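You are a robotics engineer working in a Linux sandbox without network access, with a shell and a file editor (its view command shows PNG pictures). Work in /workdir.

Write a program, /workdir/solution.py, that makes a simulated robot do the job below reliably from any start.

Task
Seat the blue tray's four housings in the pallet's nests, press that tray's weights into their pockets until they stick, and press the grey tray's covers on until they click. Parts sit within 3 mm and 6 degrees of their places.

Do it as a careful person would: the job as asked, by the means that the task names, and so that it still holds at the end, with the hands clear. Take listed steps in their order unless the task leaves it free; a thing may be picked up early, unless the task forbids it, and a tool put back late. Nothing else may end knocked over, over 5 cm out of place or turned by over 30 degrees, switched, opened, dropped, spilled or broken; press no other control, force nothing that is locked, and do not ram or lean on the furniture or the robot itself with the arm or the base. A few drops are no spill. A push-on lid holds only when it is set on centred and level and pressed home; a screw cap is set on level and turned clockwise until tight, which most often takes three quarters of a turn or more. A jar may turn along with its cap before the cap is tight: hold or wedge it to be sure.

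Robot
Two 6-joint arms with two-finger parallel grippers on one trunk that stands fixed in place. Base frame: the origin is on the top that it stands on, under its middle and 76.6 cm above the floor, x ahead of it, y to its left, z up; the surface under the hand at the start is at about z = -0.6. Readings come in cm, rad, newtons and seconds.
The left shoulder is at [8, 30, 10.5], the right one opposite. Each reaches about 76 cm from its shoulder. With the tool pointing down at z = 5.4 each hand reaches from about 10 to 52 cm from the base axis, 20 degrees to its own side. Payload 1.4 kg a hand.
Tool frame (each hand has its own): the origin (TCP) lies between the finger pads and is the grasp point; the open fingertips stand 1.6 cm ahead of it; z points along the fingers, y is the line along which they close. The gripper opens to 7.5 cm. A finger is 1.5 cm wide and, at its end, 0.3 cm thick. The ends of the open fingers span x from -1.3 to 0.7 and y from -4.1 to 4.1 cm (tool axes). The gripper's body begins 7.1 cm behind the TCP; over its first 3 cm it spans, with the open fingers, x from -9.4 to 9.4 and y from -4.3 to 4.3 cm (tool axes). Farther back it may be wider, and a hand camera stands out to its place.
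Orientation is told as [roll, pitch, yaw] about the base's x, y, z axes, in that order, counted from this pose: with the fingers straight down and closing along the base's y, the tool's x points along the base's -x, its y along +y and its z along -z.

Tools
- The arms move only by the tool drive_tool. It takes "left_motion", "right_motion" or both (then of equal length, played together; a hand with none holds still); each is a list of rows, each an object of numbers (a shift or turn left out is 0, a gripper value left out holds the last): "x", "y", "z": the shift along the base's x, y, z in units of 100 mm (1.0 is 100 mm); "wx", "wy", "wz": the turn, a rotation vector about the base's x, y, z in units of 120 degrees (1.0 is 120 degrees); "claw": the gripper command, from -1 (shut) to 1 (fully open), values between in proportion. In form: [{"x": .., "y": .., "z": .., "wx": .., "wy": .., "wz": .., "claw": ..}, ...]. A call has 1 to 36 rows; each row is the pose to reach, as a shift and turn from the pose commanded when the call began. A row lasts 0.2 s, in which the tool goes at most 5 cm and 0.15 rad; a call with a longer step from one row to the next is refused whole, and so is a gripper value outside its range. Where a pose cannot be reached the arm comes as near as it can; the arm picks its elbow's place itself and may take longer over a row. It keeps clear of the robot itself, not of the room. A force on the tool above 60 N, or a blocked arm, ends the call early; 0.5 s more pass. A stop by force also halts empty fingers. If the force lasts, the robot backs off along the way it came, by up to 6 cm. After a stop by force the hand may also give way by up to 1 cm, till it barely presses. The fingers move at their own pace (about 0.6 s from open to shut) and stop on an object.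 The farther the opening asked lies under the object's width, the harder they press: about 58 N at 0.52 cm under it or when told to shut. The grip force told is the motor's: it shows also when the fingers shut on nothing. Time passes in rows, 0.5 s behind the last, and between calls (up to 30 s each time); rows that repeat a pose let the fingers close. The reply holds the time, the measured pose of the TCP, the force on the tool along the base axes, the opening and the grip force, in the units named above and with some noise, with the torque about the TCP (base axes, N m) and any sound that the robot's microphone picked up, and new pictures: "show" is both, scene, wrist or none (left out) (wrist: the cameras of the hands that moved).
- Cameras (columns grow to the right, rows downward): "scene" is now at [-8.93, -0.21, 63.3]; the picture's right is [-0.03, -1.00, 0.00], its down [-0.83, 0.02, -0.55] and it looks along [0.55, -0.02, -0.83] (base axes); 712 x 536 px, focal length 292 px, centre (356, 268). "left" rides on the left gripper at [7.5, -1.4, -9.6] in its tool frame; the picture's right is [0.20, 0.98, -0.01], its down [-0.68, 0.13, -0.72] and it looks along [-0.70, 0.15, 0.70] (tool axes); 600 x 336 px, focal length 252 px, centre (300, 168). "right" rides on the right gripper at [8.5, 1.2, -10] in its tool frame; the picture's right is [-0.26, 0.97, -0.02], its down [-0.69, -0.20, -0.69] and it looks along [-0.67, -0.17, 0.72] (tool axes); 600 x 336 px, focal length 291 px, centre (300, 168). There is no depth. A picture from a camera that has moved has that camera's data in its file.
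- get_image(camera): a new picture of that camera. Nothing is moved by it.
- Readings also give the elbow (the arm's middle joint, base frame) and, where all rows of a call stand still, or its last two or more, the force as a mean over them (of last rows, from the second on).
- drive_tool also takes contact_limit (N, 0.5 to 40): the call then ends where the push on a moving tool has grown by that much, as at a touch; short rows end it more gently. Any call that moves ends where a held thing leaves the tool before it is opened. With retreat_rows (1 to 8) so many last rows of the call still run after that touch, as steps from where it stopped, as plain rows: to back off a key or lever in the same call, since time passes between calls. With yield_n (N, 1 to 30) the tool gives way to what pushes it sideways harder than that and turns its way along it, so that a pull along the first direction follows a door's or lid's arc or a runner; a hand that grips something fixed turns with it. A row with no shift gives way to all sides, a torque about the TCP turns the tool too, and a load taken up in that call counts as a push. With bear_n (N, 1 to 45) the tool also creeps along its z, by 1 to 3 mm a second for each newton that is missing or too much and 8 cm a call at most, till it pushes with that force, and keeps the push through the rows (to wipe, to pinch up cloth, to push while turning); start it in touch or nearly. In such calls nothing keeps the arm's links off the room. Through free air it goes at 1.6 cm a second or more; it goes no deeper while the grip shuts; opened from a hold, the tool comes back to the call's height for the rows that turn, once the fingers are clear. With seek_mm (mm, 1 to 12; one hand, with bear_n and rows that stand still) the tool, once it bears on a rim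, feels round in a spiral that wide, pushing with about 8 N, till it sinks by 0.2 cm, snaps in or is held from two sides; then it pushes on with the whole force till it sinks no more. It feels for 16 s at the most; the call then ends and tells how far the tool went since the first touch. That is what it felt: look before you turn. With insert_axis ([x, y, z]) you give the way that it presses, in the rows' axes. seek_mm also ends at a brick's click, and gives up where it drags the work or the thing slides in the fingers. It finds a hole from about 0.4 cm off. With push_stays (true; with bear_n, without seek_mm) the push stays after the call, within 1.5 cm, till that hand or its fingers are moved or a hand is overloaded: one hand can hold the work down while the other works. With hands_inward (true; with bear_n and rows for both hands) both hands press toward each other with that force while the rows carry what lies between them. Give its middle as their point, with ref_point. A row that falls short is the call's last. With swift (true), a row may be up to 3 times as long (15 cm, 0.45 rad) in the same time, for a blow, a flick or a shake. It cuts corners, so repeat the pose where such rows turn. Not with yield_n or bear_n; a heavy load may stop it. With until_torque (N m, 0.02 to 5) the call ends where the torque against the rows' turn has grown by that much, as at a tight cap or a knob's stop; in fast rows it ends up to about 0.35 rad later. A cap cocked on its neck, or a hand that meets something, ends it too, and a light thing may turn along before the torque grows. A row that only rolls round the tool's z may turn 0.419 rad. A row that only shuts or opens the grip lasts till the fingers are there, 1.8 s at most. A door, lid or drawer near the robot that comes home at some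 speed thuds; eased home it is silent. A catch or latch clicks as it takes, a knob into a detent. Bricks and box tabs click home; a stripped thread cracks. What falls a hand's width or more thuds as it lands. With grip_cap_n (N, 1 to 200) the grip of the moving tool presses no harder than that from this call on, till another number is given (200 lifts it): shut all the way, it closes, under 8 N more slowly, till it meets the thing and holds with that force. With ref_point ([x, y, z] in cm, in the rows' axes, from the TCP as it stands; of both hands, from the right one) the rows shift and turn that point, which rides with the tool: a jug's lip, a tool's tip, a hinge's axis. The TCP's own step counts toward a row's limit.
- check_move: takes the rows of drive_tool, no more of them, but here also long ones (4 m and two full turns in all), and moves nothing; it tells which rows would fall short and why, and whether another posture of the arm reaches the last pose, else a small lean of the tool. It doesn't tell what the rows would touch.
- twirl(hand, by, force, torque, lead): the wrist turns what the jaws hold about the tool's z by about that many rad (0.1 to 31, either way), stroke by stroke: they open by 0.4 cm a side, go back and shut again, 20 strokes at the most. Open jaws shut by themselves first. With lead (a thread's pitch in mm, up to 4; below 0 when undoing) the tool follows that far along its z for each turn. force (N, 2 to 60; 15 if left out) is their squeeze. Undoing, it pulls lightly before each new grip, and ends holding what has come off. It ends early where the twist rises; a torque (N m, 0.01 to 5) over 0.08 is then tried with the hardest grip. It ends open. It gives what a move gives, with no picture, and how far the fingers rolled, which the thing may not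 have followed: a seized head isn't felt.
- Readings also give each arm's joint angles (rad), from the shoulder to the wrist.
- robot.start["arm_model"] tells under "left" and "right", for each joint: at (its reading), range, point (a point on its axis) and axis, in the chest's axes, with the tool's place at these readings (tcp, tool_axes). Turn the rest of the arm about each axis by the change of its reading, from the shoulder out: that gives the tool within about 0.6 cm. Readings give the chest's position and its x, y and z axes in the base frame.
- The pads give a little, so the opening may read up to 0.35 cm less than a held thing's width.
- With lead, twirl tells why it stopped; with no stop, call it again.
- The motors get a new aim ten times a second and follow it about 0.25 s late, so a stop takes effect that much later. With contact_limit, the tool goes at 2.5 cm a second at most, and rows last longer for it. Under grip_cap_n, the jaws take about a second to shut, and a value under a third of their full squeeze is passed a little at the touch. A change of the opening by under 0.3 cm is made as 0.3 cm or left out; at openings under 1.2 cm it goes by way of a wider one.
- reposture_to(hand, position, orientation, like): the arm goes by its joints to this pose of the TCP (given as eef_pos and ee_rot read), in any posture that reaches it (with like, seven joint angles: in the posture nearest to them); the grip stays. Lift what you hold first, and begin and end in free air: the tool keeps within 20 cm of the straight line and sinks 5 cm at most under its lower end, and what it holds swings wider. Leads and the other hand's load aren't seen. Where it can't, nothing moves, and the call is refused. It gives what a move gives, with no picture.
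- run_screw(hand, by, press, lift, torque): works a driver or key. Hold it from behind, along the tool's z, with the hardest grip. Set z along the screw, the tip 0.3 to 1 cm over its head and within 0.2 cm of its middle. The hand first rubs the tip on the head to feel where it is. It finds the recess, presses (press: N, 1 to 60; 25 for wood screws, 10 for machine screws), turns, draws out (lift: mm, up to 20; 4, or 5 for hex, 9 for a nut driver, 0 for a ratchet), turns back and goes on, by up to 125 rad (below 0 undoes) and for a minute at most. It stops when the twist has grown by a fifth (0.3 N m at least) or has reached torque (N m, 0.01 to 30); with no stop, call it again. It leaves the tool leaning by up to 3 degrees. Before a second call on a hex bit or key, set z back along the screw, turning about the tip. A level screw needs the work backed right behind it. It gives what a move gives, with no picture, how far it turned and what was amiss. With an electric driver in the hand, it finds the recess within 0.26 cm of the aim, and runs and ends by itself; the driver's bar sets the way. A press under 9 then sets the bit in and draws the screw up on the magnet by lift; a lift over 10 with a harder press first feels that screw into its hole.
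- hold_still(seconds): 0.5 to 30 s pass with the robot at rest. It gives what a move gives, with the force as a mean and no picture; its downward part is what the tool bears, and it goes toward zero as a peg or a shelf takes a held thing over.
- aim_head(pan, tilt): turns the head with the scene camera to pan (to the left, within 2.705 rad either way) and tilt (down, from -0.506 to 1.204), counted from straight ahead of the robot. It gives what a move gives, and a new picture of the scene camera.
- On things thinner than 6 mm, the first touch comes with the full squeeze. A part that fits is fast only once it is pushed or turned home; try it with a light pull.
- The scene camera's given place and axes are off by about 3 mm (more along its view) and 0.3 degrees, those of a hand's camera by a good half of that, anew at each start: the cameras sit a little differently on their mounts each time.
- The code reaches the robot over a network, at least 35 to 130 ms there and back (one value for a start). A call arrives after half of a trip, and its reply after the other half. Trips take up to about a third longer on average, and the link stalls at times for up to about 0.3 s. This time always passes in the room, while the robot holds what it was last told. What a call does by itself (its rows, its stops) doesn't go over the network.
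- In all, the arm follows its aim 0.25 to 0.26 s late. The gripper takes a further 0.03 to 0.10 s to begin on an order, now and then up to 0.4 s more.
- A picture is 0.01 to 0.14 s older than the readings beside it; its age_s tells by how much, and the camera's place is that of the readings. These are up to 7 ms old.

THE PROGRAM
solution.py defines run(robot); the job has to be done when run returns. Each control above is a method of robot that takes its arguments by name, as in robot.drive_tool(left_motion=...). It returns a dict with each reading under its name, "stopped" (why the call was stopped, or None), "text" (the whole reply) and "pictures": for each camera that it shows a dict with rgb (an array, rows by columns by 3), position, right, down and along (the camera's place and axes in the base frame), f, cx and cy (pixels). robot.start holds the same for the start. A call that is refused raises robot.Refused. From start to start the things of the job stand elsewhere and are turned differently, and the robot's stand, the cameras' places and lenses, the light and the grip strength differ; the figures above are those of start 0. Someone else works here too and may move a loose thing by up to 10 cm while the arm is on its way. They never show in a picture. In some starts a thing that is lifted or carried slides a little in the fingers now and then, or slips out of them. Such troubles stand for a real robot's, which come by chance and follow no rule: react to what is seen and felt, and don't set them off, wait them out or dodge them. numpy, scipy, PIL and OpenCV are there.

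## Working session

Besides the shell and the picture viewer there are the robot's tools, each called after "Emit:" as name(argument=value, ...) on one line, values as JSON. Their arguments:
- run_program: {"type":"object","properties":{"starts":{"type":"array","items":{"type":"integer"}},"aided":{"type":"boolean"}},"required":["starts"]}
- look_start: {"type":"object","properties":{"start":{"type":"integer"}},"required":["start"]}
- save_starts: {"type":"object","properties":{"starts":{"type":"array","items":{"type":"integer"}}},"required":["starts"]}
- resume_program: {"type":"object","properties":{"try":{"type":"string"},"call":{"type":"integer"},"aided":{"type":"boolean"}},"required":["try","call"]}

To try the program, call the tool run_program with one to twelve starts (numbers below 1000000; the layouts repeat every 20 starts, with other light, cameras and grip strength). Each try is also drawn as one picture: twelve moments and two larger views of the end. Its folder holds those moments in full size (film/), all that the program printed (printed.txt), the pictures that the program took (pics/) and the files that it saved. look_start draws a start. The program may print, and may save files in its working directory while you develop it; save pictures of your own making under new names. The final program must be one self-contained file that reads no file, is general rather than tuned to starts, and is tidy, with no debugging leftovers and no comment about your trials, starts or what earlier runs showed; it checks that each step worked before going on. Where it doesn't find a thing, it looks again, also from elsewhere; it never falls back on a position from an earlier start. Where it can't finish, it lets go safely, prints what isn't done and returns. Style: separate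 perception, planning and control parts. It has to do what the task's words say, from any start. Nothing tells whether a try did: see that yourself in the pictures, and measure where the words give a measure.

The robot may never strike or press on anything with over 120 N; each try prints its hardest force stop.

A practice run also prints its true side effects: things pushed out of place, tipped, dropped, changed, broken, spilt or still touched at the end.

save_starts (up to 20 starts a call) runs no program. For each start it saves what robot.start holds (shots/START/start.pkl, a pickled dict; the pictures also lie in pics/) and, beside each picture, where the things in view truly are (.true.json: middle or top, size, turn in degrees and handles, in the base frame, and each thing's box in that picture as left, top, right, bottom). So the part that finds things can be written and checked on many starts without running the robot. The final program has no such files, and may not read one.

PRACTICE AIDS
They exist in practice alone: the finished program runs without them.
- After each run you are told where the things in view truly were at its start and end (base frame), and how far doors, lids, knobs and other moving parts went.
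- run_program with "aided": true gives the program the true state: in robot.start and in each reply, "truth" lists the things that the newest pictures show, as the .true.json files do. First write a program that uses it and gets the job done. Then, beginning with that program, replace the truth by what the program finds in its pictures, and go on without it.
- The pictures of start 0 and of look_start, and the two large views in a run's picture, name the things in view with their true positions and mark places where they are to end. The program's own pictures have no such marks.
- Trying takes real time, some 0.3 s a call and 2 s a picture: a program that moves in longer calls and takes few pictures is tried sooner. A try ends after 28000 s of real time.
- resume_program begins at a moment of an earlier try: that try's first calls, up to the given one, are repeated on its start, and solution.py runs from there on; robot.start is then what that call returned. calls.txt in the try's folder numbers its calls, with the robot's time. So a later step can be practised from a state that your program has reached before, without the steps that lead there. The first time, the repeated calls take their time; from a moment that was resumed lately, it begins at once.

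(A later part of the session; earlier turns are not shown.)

Emit:
run_program(starts=[40,41,42,43,44,45,46,47,48,49])

```text
start 40: the program ran to its end; ended at 464 s after 348 calls; force stops 0; side effects: none; picture: runs/026_start40/film.png
truly, at the start (base frame, cm): nest pallet middle [29.8, -0.7, 0.6], turned -83.0 degrees; speaker housing middle [25.1, 19.2, 2.0], turned 17.0 degrees; speaker housing middle [25.7, 31.1, 2.0], turned -54.0 degrees; speaker housing middle [37.4, 18.8, 2.0], turned 135.0 degrees; speaker housing middle [37.9, 29.2, 2.0], turned 157.0 degrees; ballast weight middle [46.8, 18.8, 1.2], turned -177.0 degrees; housing cover middle [38.5, -20.2, 0.6], turned -95.0 degrees; ballast weight middle [47.0, 24.0, 1.2], turned -179.0 degrees; housing cover middle [40.2, -31.2, 0.6], turned 178.0 degrees; ballast weight middle [46.9, 28.5, 1.2], turned -164.0 degrees; housing cover middle [25.3, -20.7, 0.6], turned 127.0 degrees; ballast weight middle [46.4, 33.5, 1.2], turned 172.0 degrees; housing cover middle [24.2, -31.8, 0.6], turned 38.0 degrees; housing tray middle [33.9, 25.5, 0.4], turned 93.0 degrees; work board middle [38.4, 36.1, -0.4], turned -87.0 degrees; cover tray middle [31.9, -26.0, -0.2], turned -88.0 degrees
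truly, at the end (base frame, cm): nest pallet middle [29.8, -0.7, 0.6], turned -83.0 degrees; speaker housing middle [24.2, -6.6, 2.4], turned 9.0 degrees; speaker housing middle [23.0, 3.7, 2.4], turned 6.0 degrees; speaker housing middle [36.5, -5.1, 2.4], turned -173.0 degrees; speaker housing middle [35.4, 5.2, 2.4], turned -174.0 degrees; ballast weight middle [36.5, -5.1, 2.4], turned -171.0 degrees; housing cover middle [35.2, 5.2, 4.5], turned -175.0 degrees; housing cover middle [36.3, -5.1, 4.5], turned -173.0 degrees; housing cover middle [22.8, 3.7, 4.5], turned -173.0 degrees; ballast weight middle [35.4, 5.2, 2.4], turned -176.0 degrees; housing cover middle [24.0, -6.6, 4.5], turned -173.0 degrees; steel weight middle [27.3, -55.1, 0.9], turned -61.0 degrees; steel weight middle [27.2, -51.6, 0.7], turned 4.0 degrees; steel weight middle [27.2, -48.3, 0.9], turned 46.0 degrees; steel weight middle [28.4, -49.2, 1.3], turned 33.0 degrees; steel weight middle [31.0, -51.9, 1.3], turned -164.0 degrees
truly, parts that move: kitchen scale tare button slides from 0 (shut) to 2 (open) mm: -0 at the start, -0 to -0 on the way, -0 at the end
All housings are seated, with their weights stuck and their covers clicked on.

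start 41: the program ran to its end; ended at 487 s after 361 calls; force stops 0; side effects: none; picture: runs/026_start41/film.png
truly, at the start (base frame, cm): nest pallet middle [29.7, -1.2, 0.9], turned -92.0 degrees; speaker housing middle [28.5, 19.3, 2.2], turned 159.0 degrees; speaker housing middle [29.3, 31.3, 2.2], turned -41.0 degrees; speaker housing middle [42.9, 17.6, 2.2], turned -40.0 degrees; speaker housing middle [44.2, 29.8, 2.2], turned 52.0 degrees; ballast weight middle [50.9, 14.1, 1.5], turned 159.0 degrees; housing cover middle [36.7, -22.0, 0.9], turned 0.0 degrees; ballast weight middle [51.9, 19.0, 1.5], turned 163.0 degrees; housing cover middle [34.4, -33.6, 0.9], turned 134.0 degrees; ballast weight middle [51.9, 24.6, 1.5], turned -10.0 degrees; housing cover middle [24.9, -20.4, 0.9], turned -41.0 degrees; ballast weight middle [52.5, 30.1, 1.5], turned 164.0 degrees; housing cover middle [22.0, -32.7, 0.9], turned 2.0 degrees; housing tray middle [39.2, 23.6, 0.6], turned 83.0 degrees; work board middle [45.5, 33.3, -0.2], turned -97.0 degrees; mobile phone middle [43.8, 40.0, 0.5], turned -96.0 degrees
truly, at the end (base frame, cm): nest pallet middle [29.7, -1.2, 0.9], turned -92.0 degrees; speaker housing middle [23.3, -6.2, 2.6], turned 177.0 degrees; speaker housing middle [23.8, 4.2, 2.6], turned -2.0 degrees; speaker housing middle [35.7, -6.7, 2.6], turned -2.0 degrees; speaker housing middle [36.1, 3.7, 2.6], turned -2.0 degrees; housing cover middle [35.9, 3.7, 4.8], turned 177.0 degrees; ballast weight middle [35.7, -6.7, 2.7], turned 179.0 degrees; housing cover middle [35.5, -6.7, 4.8], turned 178.0 degrees; housing cover middle [24.0, 4.1, 4.8], turned -3.0 degrees; ballast weight middle [36.1, 3.7, 2.7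], turned 177.0 degrees; housing cover middle [23.5, -6.2, 4.8], turned -4.0 degrees; steel weight middle [18.8, -54.6, 1.2], turned -71.0 degrees; steel weight middle [24.0, -51.3, 2.2], turned -68.0 degrees; steel weight middle [20.9, -49.0, 1.6], turned 23.0 degrees; steel weight middle [19.4, -51.2, 0.9], turned -6.0 degrees; steel weight middle [23.1, -52.1, 1.6], turned -174.0 degrees
truly, parts that move: kitchen scale tare button slides from 0 (shut) to 2 (open) mm: -0 at the start, -0 to -0 on the way, -0 at the end
All housings are seated, with their weights stuck and their covers clicked on.

start 42: the program ran to its end; ended at 452 s after 343 calls; force stops 0; side effects: none; picture: runs/026_start42/film.png
truly, at the start (base frame, cm): nest pallet middle [29.4, 3.7, 1.2], turned -93.0 degrees; speaker housing middle [25.1, 25.2, 2.5], turned 176.0 degrees; speaker housing middle [27.9, 36.0, 2.5], turned -102.0 degrees; speaker housing middle [38.7, 24.4, 2.5], turned -5.0 degrees; speaker housing middle [40.2, 35.8, 2.5], turned 87.0 degrees; ballast weight middle [47.9, 21.9, 1.8], turned 173.0 degrees; housing cover middle [34.1, -15.2, 1.2], turned 93.0 degrees; ballast weight middle [48.5, 26.8, 1.8], turned 4.0 degrees; housing cover middle [34.0, -26.2, 1.2], turned 170.0 degrees; ballast weight middle [48.7, 32.3, 1.8], turned -174.0 degrees; housing cover middle [22.9, -14.6, 1.2], turned -115.0 degrees; ballast weight middle [48.7, 36.9, 1.8], turned -176.0 degrees; housing cover middle [21.4, -25.6, 1.2], turned -160.0 degrees; housing tray middle [35.5, 30.2, 0.9], turned 87.0 degrees; work board middle [41.2, 40.2, 0.1], turned -93.0 degrees; steel weight middle [36.6, -44.4, 1.9], turned -128.0 degrees
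truly, at the end (base frame, cm): nest pallet middle [29.4, 3.7, 1.2], turned -93.0 degrees; speaker housing middle [22.9, -1.2, 2.9], turned 178.0 degrees; speaker housing middle [23.5, 9.2, 2.9], turned 178.0 degrees; speaker housing middle [35.3, -1.8, 2.9], turned -3.0 degrees; speaker housing middle [35.9, 8.6, 2.9], turned -3.0 degrees; housing cover middle [36.1, 8.6, 5.1], turned -4.0 degrees; ballast weight middle [35.3, -1.8, 3.0], turned -3.0 degrees; housing cover middle [35.1, -1.8, 5.1], turned 178.0 degrees; ballast weight middle [35.9, 8.6, 3.0], turned 176.0 degrees; housing cover middle [23.7, 9.1, 5.1], turned -4.0 degrees; housing cover middle [22.7, -1.2, 5.1], turned 177.0 degrees; steel weight middle [23.0, -54.2, 2.4], turned 81.0 degrees; steel weight middle [19.9, -49.2, 1.5], turned -68.0 degrees; steel weight middle [22.9, -54.5, 1.9], turned 131.0 degrees; steel weight middle [21.8, -56.6, 2.0], turned -49.0 degrees; steel weight middle [21.4, -54.0, 1.2], turned 11.0 degrees
truly, parts that move: kitchen scale tare button slides from 0 (shut) to 2 (open) mm: -0 at the start, -0 to -0 on the way, -0 at the end
All housings are seated, with their weights stuck and their covers clicked on.

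start 43: the program ran to its end; ended at 564 s after 407 calls; force stops 0; side effects: none; picture: runs/026_start43/film.png
truly, at the start (base frame, cm): nest pallet middle [27.9, -22.9, 1.0], turned -94.0 degrees; speaker housing middle [24.7, 1.2, 2.3], turned -67.0 degrees; speaker housing middle [24.5, 12.1, 2.3], turned -6.0 degrees; speaker housing middle [37.7, -3.3, 2.3], turned 145.0 degrees; speaker housing middle [39.1, 8.2, 2.3], turned -166.0 degrees; ballast weight middle [46.9, -5.9, 1.6], turned 170.0 degrees; housing cover middle [32.8, -41.8, 1.0], turned -82.0 degrees; ballast weight middle [47.9, -0.5, 1.6], turned -3.0 degrees; housing cover middle [31.8, -53.0, 1.0], turned 178.0 degrees; ballast weight middle [48.5, 5.3, 1.6], turned 171.0 degrees; ballast weight middle [48.5, 9.8, 1.6], turned 165.0 degrees; housing cover middle [19.4, -50.8, 1.0], turned -5.0 degrees; leaflet middle [51.7, -34.3, 13.0], turned -96.0 degrees; mobile phone middle [39.3, 20.0, 0.6], turned -95.0 degrees; work board middle [41.1, 13.3, -0.1], turned -96.0 degrees; counter reset button middle [51.5, 47.5, 7.1], slid to -0.0 (shut 0.0, open 0.4)
truly, at the end (base frame, cm): nest pallet middle [27.9, -22.9, 1.0], turned -94.0 degrees; speaker housing middle [21.3, -27.6, 2.7], turned 175.0 degrees; speaker housing middle [34.5, -18.2, 2.7], turned -5.0 degrees; speaker housing middle [33.7, -28.6, 2.7], turned 174.0 degrees; speaker housing middle [22.2, -17.3, 2.7], turned 176.0 degrees; housing cover middle [34.7, -18.3, 4.9], turned -5.0 degrees; ballast weight middle [34.5, -18.2, 2.8], turned -6.0 degrees; housing cover middle [33.5, -28.5, 4.9], turned 174.0 degrees; ballast weight middle [22.2, -17.3, 2.8], turned 178.0 degrees; housing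 cover middle [22.0, -17.3, 4.9], turned 176.0 degrees; ballast weight middle [21.3, -27.6, 2.8], turned 174.0 degrees; housing cover middle [21.5, -27.6, 4.9], turned -4.0 degrees; kitchen scale tare button middle [26.4, 46.0, 1.6], slid to -0.0 (shut 0.0, open 0.2); cover tray middle [25.5, -46.7, 0.2], turned -96.0 degrees; steel weight middle [25.8, -66.4, 1.3], turned -11.0 degrees; steel weight middle [17.1, -68.4, 1.3], turned 37.0 degrees
truly, parts that move: counter reset button slides from 0 (shut) to 4 (open) mm: -0 at the start, -0 to -0 on the way, -0 at the end; kitchen scale tare button slides from 0 (shut) to 2 (open) mm: -0 at the start, -0 to -0 on the way, -0 at the end
All housings are seated, with their weights stuck and their covers clicked on.

start 44: the program ran to its end; ended at 486 s after 373 calls; force stops 0; side effects: none; picture: runs/026_start44/film.png
truly, at the start (base frame, cm): nest pallet middle [30.8, -7.8, 0.4], turned -91.0 degrees; speaker housing middle [26.4, 12.7, 1.7], turned 82.0 degrees; speaker housing middle [26.7, 24.4, 1.7], turned -24.0 degrees; speaker housing middle [38.6, 13.1, 1.7], turned 99.0 degrees; speaker housing middle [38.6, 24.7, 1.7], turned -165.0 degrees; ballast weight middle [48.2, 12.0, 1.0], turned 19.0 degrees; housing cover middle [38.1, -25.3, 0.4], turned -4.0 degrees; ballast weight middle [48.9, 16.7, 1.0], turned 3.0 degrees; housing cover middle [37.0, -37.0, 0.4], turned -175.0 degrees; ballast weight middle [48.0, 21.8, 1.0], turned 3.0 degrees; housing cover middle [24.3, -26.5, 0.4], turned 176.0 degrees; ballast weight middle [48.2, 27.7, 1.0], turned -7.0 degrees; housing cover middle [23.1, -37.0, 0.4], turned 171.0 degrees; work board middle [39.7, 29.9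, -0.7], turned -90.0 degrees; mobile phone middle [37.2, 36.3, 0.0], turned -89.0 degrees; housing tray middle [35.3, 19.0, 0.1], turned 92.0 degrees
truly, at the end (base frame, cm): nest pallet middle [30.8, -7.8, 0.4], turned -91.0 degrees; speaker housing middle [36.8, -13.2, 2.2], turned -2.0 degrees; speaker housing middle [24.7, -2.5, 2.2], turned -2.0 degrees; speaker housing middle [24.4, -12.9, 2.2], turned 178.0 degrees; speaker housing middle [37.1, -2.8, 2.2], turned 179.0 degrees; ballast weight middle [36.8, -13.2, 2.2], turned -2.0 degrees; housing cover middle [37.3, -2.8, 4.3], turned 0.0 degrees; housing cover middle [36.6, -13.2, 4.3], turned 179.0 degrees; ballast weight middle [24.4, -12.9, 2.2], turned 178.0 degrees; housing cover middle [24.5, -2.4, 4.3], turned 178.0 degrees; ballast weight middle [24.7, -2.5, 2.2], turned -3.0 degrees; housing cover middle [24.2, -12.9, 4.3], turned 179.0 degrees; steel weight middle [23.9, -53.8, 0.7], turned 43.0 degrees; steel weight middle [25.1, -54.7, 1.1], turned 30.0 degrees; steel weight middle [23.8, -57.1, 0.5], turned 1.0 degrees; steel weight middle [28.5, -56.6, 1.8], turned -61.0 degrees
truly, parts that move: kitchen scale tare button slides from 0 (shut) to 2 (open) mm: -0 at the start, -0 to -0 on the way, -0 at the end
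All housings are seated, with their weights stuck and their covers clicked on.

start 45: the program ran to its end; ended at 488 s after 348 calls; force stops 0; side effects: none; picture: runs/026_start45/film.png
truly, at the start (base frame, cm): nest pallet middle [34.6, 1.7, 1.0], turned -86.0 degrees; speaker housing middle [29.9, 22.9, 2.3], turned -4.0 degrees; speaker housing middle [31.5, 34.1, 2.3], turned 125.0 degrees; speaker housing middle [43.8, 24.1, 2.3], turned -7.0 degrees; speaker housing middle [42.4, 36.0, 2.3], turned 9.0 degrees; ballast weight middle [52.9, 20.9, 1.6], turned 23.0 degrees; housing cover middle [42.1, -17.2, 1.0], turned 34.0 degrees; ballast weight middle [53.0, 26.3, 1.6], turned -2.0 degrees; housing cover middle [41.5, -27.9, 1.0], turned -170.0 degrees; ballast weight middle [52.7, 30.7, 1.6], turned 12.0 degrees; housing cover middle [29.7, -16.4, 1.0], turned -45.0 degrees; ballast weight middle [52.7, 36.5, 1.6], turned -174.0 degrees; housing cover middle [27.7, -26.8, 1.0], turned 146.0 degrees; housing tray middle [40.0, 28.5, 0.7], turned 90.0 degrees; cover tray middle [34.2, -22.4, 0.2], turned -91.0 degrees; work board middle [44.6, 38.7, -0.1], turned -91.0 degrees
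truly, at the end (base frame, cm): nest pallet middle [34.6, 1.7, 1.0], turned -86.0 degrees; speaker housing middle [28.7, -3.9, 2.7], turned 3.0 degrees; speaker housing middle [28.0, 6.5, 2.7], turned -177.0 degrees; speaker housing middle [41.1, -3.0, 2.7], turned 3.0 degrees; speaker housing middle [40.5, 7.3, 2.7], turned 4.0 degrees; housing cover middle [28.2, 6.5, 4.9], turned 4.0 degrees; ballast weight middle [41.1, -3.0, 2.8], turned 2.0 degrees; housing cover middle [41.3, -3.0, 4.9], turned 2.0 degrees; housing cover middle [40.3, 7.2, 4.9], turned -176.0 degrees; ballast weight middle [40.5, 7.3, 2.8], turned -175.0 degrees; housing cover middle [28.5, -3.9, 4.9], turned -177.0 degrees; steel weight middle [27.4, -51.5, 1.3], turned -65.0 degrees; steel weight middle [27.6, -48.1, 1.0], turned 0.0 degrees; steel weight middle [29.1, -56.3, 1.0], turned 13.0 degrees; steel weight middle [28.9, -45.7, 1.7], turned 30.0 degrees; steel weight middle [27.8, -44.7, 1.3], turned 42.0 degrees
All housings are seated, with their weights stuck and their covers clicked on.

start 46: the program ran to its end; ended at 542 s after 388 calls; force stops 0; side effects: none; picture: runs/026_start46/film.png
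truly, at the start (base frame, cm): nest pallet middle [32.3, -2.8, 0.4], turned -90.0 degrees; speaker housing middle [31.1, 18.0, 1.8], turned 158.0 degrees; speaker housing middle [27.9, 30.9, 1.8], turned -8.0 degrees; speaker housing middle [43.4, 18.7, 1.8], turned -30.0 degrees; speaker housing middle [41.5, 30.1, 1.8], turned -48.0 degrees; ballast weight middle [52.2, 15.4, 1.0], turned -175.0 degrees; housing cover middle [39.6, -22.0, 0.5], turned -61.0 degrees; ballast weight middle [51.8, 20.8, 1.0], turned -178.0 degrees; housing cover middle [40.1, -33.0, 0.5], turned -162.0 degrees; ballast weight middle [52.6, 25.2, 1.0], turned 168.0 degrees; housing cover middle [26.1, -21.1, 0.5], turned 174.0 degrees; ballast weight middle [52.4, 30.4, 1.0], turned -158.0 degrees; housing cover middle [27.2, -33.1, 0.5], turned 141.0 degrees; housing tray middle [39.2, 23.5, 0.2], turned 88.0 degrees; work board middle [44.7, 33.6, -0.6], turned -92.0 degrees; cover tray middle [32.6, -27.3, -0.4], turned -92.0 degrees
truly, at the end (base frame, cm): nest pallet middle [32.3, -2.8, 0.4], turned -90.0 degrees; speaker housing middle [26.1, -8.1, 2.2], turned 180.0 degrees; speaker housing middle [26.0, 2.3, 2.2], turned -1.0 degrees; speaker housing middle [38.5, -8.0, 2.2], turned 0.0 degrees; speaker housing middle [38.5, 2.4, 2.2], turned 1.0 degrees; ballast weight middle [38.5, -8.0, 2.2], turned 179.0 degrees; housing cover middle [38.7, -8.0, 4.3], turned 0.0 degrees; housing cover middle [38.7, 2.4, 4.3], turned 1.0 degrees; ballast weight middle [38.5, 2.4, 2.2], turned 179.0 degrees; housing cover middle [25.8, 2.3, 4.3], turned 178.0 degrees; housing cover middle [25.9, -8.1, 4.3], turned -180.0 degrees; steel weight middle [25.2, -52.7, 0.5], turned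 -1.0 degrees; steel weight middle [25.5, -49.4, 0.7], turned 40.0 degrees; steel weight middle [25.0, -56.2, 0.7], turned -67.0 degrees; steel weight middle [26.6, -50.4, 1.1], turned 28.0 degrees; steel weight middle [29.0, -53.3, 1.1], turned -170.0 degrees
truly, parts that move: kitchen scale tare button slides from 0 (shut) to 2 (open) mm: -0 at the start, -0 to -0 on the way, -0 at the end
All housings are seated, with their weights stuck and their covers clicked on.

start 47: the program ran to its end; ended at 510 s after 356 calls; force stops 0; side effects: none; picture: runs/026_start47/film.png
truly, at the start (base frame, cm): nest pallet middle [34.1, 5.3, 0.9], turned -93.0 degrees; speaker housing middle [31.5, 24.8, 2.2], turned 1.0 degrees; speaker housing middle [29.9, 37.8, 2.2], turned -5.0 degrees; speaker housing middle [43.6, 24.2, 2.2], turned -51.0 degrees; speaker housing middle [44.3, 36.8, 2.2], turned -171.0 degrees; ballast weight middle [53.3, 21.2, 1.4], turned -7.0 degrees; housing cover middle [39.0, -14.8, 0.9], turned 43.0 degrees; ballast weight middle [53.2, 26.0, 1.4], turned 163.0 degrees; housing cover middle [37.6, -26.5, 0.9], turned 164.0 degrees; ballast weight middle [53.9, 31.2, 1.4], turned -167.0 degrees; housing cover middle [23.9, -10.9, 1.0], turned 109.0 degrees; ballast weight middle [54.6, 36.7, 1.4], turned 8.0 degrees; housing cover middle [24.0, -25.0, 0.9], turned 161.0 degrees; housing tray middle [40.6, 30.1, 0.6], turned 85.0 degrees; steel weight middle [31.7, -39.9, 1.2], turned -11.0 degrees; work board middle [46.6, 39.9, -0.2], turned -95.0 degrees
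truly, at the end (base frame, cm): nest pallet middle [34.1, 5.3, 0.9], turned -93.0 degrees; speaker housing middle [27.6, 0.4, 2.6], turned -2.0 degrees; speaker housing middle [28.2, 10.7, 2.6], turned -3.0 degrees; speaker housing middle [40.0, -0.3, 2.6], turned -3.0 degrees; speaker housing middle [40.6, 10.2, 2.6], turned 179.0 degrees; ballast weight middle [40.0, -0.3, 2.7], turned -4.0 degrees; housing cover middle [39.8, -0.3, 4.7], turned 177.0 degrees; ballast weight middle [27.6, 0.4, 2.7], turned 179.0 degrees; housing cover middle [28.4, 10.7, 4.7], turned -3.0 degrees; housing cover middle [40.4, 10.2, 4.7], turned -180.0 degrees; housing cover middle [27.4, 0.4, 4.7], turned 179.0 degrees; steel weight middle [25.1, -53.8, 2.0], turned 79.0 degrees; steel weight middle [22.2, -48.7, 1.1], turned -70.0 degrees; steel weight middle [23.8, -56.2, 1.7], turned -51.0 degrees; steel weight middle [23.4, -53.6, 0.9], turned 8.0 degrees; steel weight middle [25.0, -54.1, 1.5], turned 128.0 degrees
truly, parts that move: kitchen scale tare button slides from 0 (shut) to 2 (open) mm: -0 at the start, -0 to -0 on the way, -0 at the end
All housings are seated, with their weights stuck and their covers clicked on.

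start 48: the program ran to its end; ended at 477 s after 342 calls; force stops 0; side effects: none; picture: runs/026_start48/film.png
truly, at the start (base frame, cm): nest pallet middle [33.9, 7.4, 1.3], turned -93.0 degrees; speaker housing middle [29.0, 30.2, 2.6], turned -11.0 degrees; speaker housing middle [29.3, 40.0, 2.6], turned -1.0 degrees; speaker housing middle [43.2, 26.8, 2.6], turned 148.0 degrees; speaker housing middle [42.2, 38.3, 2.6], turned 167.0 degrees; ballast weight middle [51.8, 25.1, 1.8], turned 167.0 degrees; housing cover middle [40.1, -11.8, 1.3], turned -77.0 degrees; ballast weight middle [51.8, 30.1, 1.8], turned 8.0 degrees; housing cover middle [38.6, -22.9, 1.3], turned -4.0 degrees; ballast weight middle [52.3, 35.0, 1.8], turned 179.0 degrees; housing cover middle [25.7, -10.8, 1.3], turned 12.0 degrees; ballast weight middle [53.4, 40.4, 1.8], turned -35.0 degrees; housing cover middle [26.2, -21.4, 1.3], turned 138.0 degrees; housing tray middle [39.5, 33.2, 1.0], turned 87.0 degrees; steel weight middle [33.4, -37.1, 1.6], turned -9.0 degrees; steel weight middle [40.8, -41.5, 2.0], turned -128.0 degrees
truly, at the end (base frame, cm): nest pallet middle [33.9, 7.4, 1.3], turned -93.0 degrees; speaker housing middle [27.4, 2.6, 3.0], turned -4.0 degrees; speaker housing middle [28.0, 13.0, 3.0], turned -3.0 degrees; speaker housing middle [39.9, 1.8, 3.0], turned 178.0 degrees; speaker housing middle [40.4, 12.3, 3.0], turned 176.0 degrees; ballast weight middle [39.9, 1.8, 3.0], turned 178.0 degrees; housing cover middle [40.1, 1.8, 5.1], turned -2.0 degrees; housing cover middle [27.8, 13.0, 5.1], turned 179.0 degrees; housing cover middle [40.6, 12.3, 5.1], turned -5.0 degrees; housing cover middle [27.2, 2.6, 5.1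], turned 177.0 degrees; steel weight middle [26.1, -53.7, 2.1], turned -49.0 degrees; steel weight middle [27.4, -51.3, 2.4], turned 81.0 degrees; steel weight middle [25.7, -51.1, 1.3], turned 11.0 degrees; steel weight middle [26.4, -54.7, 1.6], turned -155.0 degrees; steel weight middle [27.2, -51.6, 1.9], turned 131.0 degrees; steel weight middle [24.2, -46.3, 1.5], turned -68.0 degrees
All housings are seated, with their weights stuck and their covers clicked on.

start 49: the program ran to its end; ended at 508 s after 364 calls; force stops 0; side effects: none; picture: runs/026_start49/film.png
truly, at the start (base frame, cm): nest pallet middle [33.4, 7.2, 0.9], turned -80.0 degrees; speaker housing middle [26.0, 26.1, 2.2], turned 139.0 degrees; speaker housing middle [23.4, 39.9, 2.2], turned -16.0 degrees; speaker housing middle [37.5, 27.1, 2.2], turned 36.0 degrees; speaker housing middle [36.5, 41.1, 2.2], turned -177.0 degrees; ballast weight middle [48.7, 27.1, 1.5], turned 12.0 degrees; housing cover middle [41.6, -9.9, 0.9], turned 160.0 degrees; ballast weight middle [48.3, 31.9, 1.5], turned -9.0 degrees; housing cover middle [42.6, -21.0, 0.9], turned -168.0 degrees; ballast weight middle [48.3, 37.2, 1.5], turned -10.0 degrees; housing cover middle [27.7, -12.2, 0.9], turned -158.0 degrees; ballast weight middle [47.3, 42.2, 1.5], turned 179.0 degrees; housing cover middle [28.8, -23.3, 0.9], turned -50.0 degrees; steel weight middle [39.4, -36.9, 1.2], turned -1.0 degrees; housing tray middle [35.4, 33.6, 0.6], turned 95.0 degrees; steel weight middle [39.2, -40.1, 0.9], turned -50.0 degrees
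truly, at the end (base frame, cm): nest pallet middle [33.4, 7.2, 0.9], turned -80.0 degrees; speaker housing middle [28.1, 0.9, 2.6], turned -170.0 degrees; speaker housing middle [26.4, 11.2, 2.6], turned 11.0 degrees; speaker housing middle [40.4, 3.2, 2.6], turned 10.0 degrees; speaker housing middle [38.5, 13.5, 2.6], turned -170.0 degrees; ballast weight middle [40.4, 3.2, 2.7], turned 11.0 degrees; housing cover middle [26.6, 11.2, 4.8], turned 9.0 degrees; housing cover middle [40.6, 3.2, 4.8], turned 11.0 degrees; housing cover middle [38.7, 13.5, 4.8], turned 11.0 degrees; housing cover middle [28.3, 1.0, 4.8], turned 8.0 degrees; steel weight middle [31.7, -47.2, 1.2], turned -59.0 degrees; steel weight middle [33.9, -51.8, 0.9], turned 19.0 degrees; steel weight middle [34.7, -54.3, 1.7], turned -40.0 degrees; steel weight middle [31.6, -43.8, 0.9], turned 6.0 degrees; steel weight middle [35.5, -51.7, 2.1], turned 90.0 degrees; steel weight middle [35.5, -52.1, 1.6], turned 139.0 degrees
truly, parts that move: kitchen scale tare button slides from 0 (shut) to 2 (open) mm: -0 at the start, -0 to -0 on the way, -0 at the end
All housings are seated, with their weights stuck and their covers clicked on.
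```

```bash
cd /workdir && ls runs/026_start40 runs/026_start40/film; for d in runs/026_start*; do echo "== $d"; cat $d/printed.txt | cut -c1-220; done; head -c 1500 runs/026_start43/calls.txt
```

```text
runs/026_start40:
calls.txt
film
film.png
pics
printed.txt
solution.py

runs/026_start40/film:
00_0s.png
01_25s.png
02_53s.png
03_74s.png
04_99s.png
05_130s.png
06_163s.png
07_203s.png
08_256s.png
09_321s.png
10_399s.png
11_464s.png
== runs/026_start40
All housings are seated, with their weights stuck and their covers clicked on.
== runs/026_start41
All housings are seated, with their weights stuck and their covers clicked on.
== runs/026_start42
All housings are seated, with their weights stuck and their covers clicked on.
== runs/026_start43
All housings are seated, with their weights stuck and their covers clicked on.
== runs/026_start44
All housings are seated, with their weights stuck and their covers clicked on.
== runs/026_start45
All housings are seated, with their weights stuck and their covers clicked on.
== runs/026_start46
All housings are seated, with their weights stuck and their covers clicked on.
== runs/026_start47
All housings are seated, with their weights stuck and their covers clicked on.
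== runs/026_start48
All housings are seated, with their weights stuck and their covers clicked on.
== runs/026_start49
All housings are seated, with their weights stuck and their covers clicked on.
1 3.2 s drive_tool
2 6.4 s drive_tool
3 6.5 s get_image
4 14.0 s drive_tool
5 16.4 s drive_tool
6 16.5 s get_image
7 24.7 s drive_tool
8 24.8 s get_image
9 29.9 s drive_tool
10 29.9 s get_image
11 33.9 s drive_tool
12 34.0 s get_image
13 37.0 s drive_tool
14 37.2 s get_image
15 41.4 s drive_tool
16 41.6 s get_image
17 45.3 s drive_tool
18 53.2 s drive_tool
19 54.6 s drive_tool
20 54.7 s get_image
21 57.6 s drive_tool
22 57.8 s get_image
23 62.0 s drive_tool
24 62.1 s get_image
25 69.7 s drive_tool
26 74.2 s drive_tool
27 74.2 s get_image
28 76.0 s drive_tool
29 76.1 s get_image
30 77.8 s drive_tool
31 78.8 s drive_tool
32 80.2 s drive_tool
33 81.4 s drive_tool
34 81.5 s get_image
35 85.3 s drive_tool
36 85.5 s get_image
37 87.4 s drive_tool
38 88.4 s drive_tool
39 88.5 s get_image
40 89.8 s drive_tool
41 90.8 s drive_tool
42 91.8 s drive_tool
43 94.5 s drive_tool
44 96.1 s drive_tool
45 96.2 s get_image
46 101.5 s drive_tool
47 101.6 s get_image
48 103.2 s drive_tool
49 104.2 s drive_tool
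50 104.3 s get_image
51 105.8 s drive_tool
52 106.8 s drive_tool
53 108.2 s drive_tool
54 109.4 s drive_tool
55 109.5 s get_image
56 115.0 s drive_tool
57 115.0 s get_image
58 117.2 s drive_tool
59 117.4 s get_image
60 118.7 s drive_tool
61 119.7 s drive_tool
62 120.7 s drive_tool
63 122.1 s drive_tool
64 123.7 s drive_tool
65 123.8 s get_image
66 128.3 s drive_tool
67 132.5 s drive_tool
68 132.6 s get_image
69 134.3 s drive_tool
70 134.3 s get_image
71 135.9 s drive_tool
72 137.3 s drive_to
```

View /workdir/runs/026_start43/film.png

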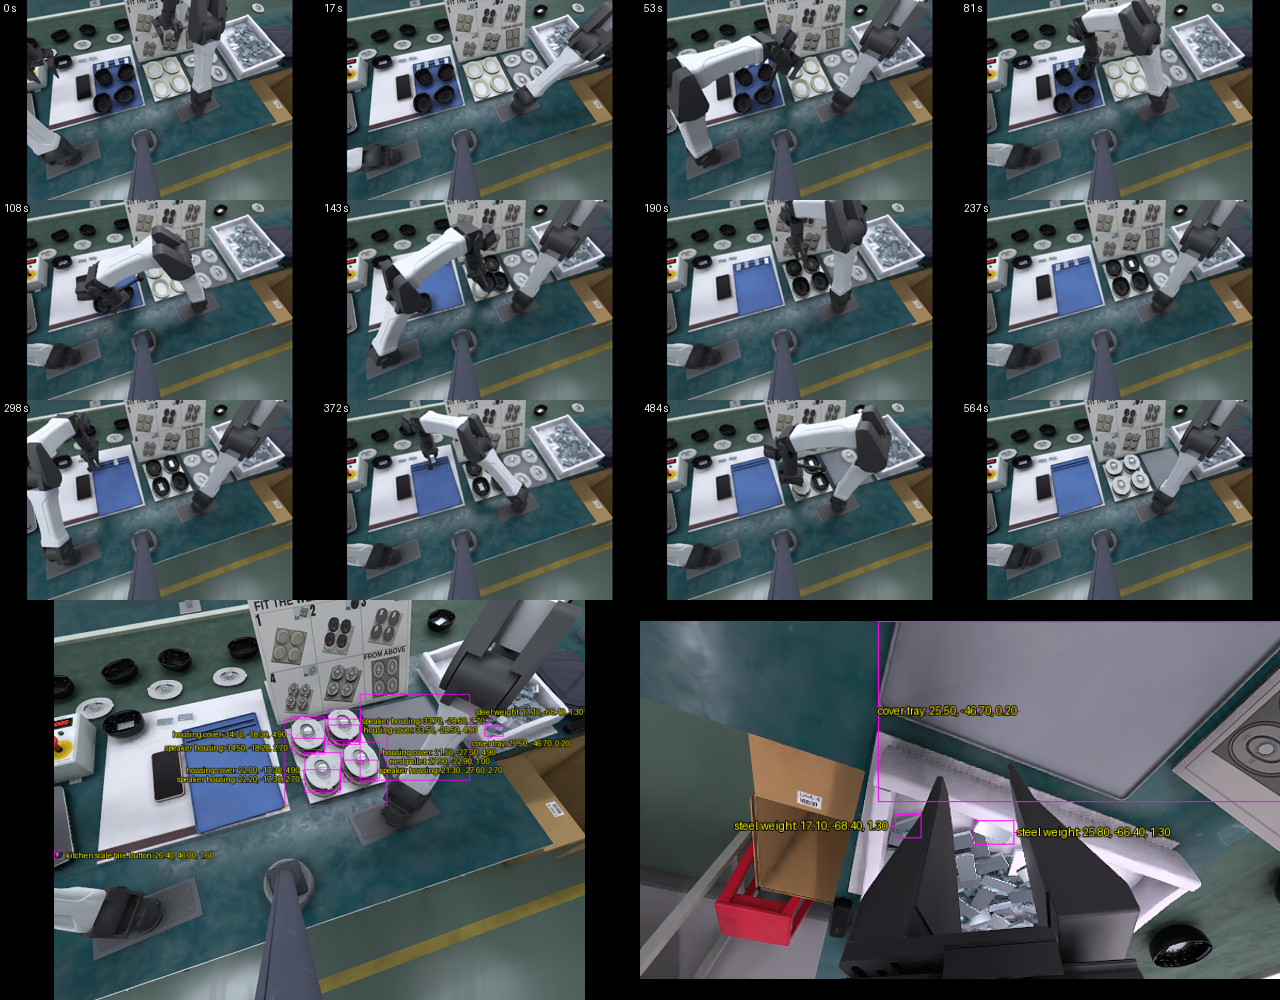

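```bash
cd /workdir && ls runs/026_start48/pics | tail -12; cat > dev/ends.py <<'E'
import sys,glob,cv2,numpy as np
ims=[]
for d in sys.argv[1:]:
    p=sorted(glob.glob(d+'/pics/*.png')+glob.glob(d+'/pics/*.jpg'))
    s=cv2.imread([x for x in p if 'scene' in x][-1]); h=cv2.imread([x for x in p if 'scene' not in x][-1])
    s=cv2.resize(s[60:330,100:660],(448,216),interpolation=cv2.INTER_AREA); h=cv2.resize(h,(386,216),interpolation=cv2.INTER_AREA)
    im=np.hstack([s,h]); cv2.putText(im,d.split('start')[-1],(5,22),0,.8,(0,255,255),2); ims.append(im)
if len(ims)%2: ims.append(ims[0]*0)
cv2.imwrite('v/ends.png',np.vstack([np.hstack(ims[i:i+2]) for i in range(0,len(ims),2)]))
E
python3 dev/ends.py runs/026_start*
```

```text
359_right.json
359_right.png
362_right.json
362_right.png
366_right.json
366_right.png
369_right.json
369_right.png
380_right.json
380_right.png
384_scene.json
384_scene.png
```

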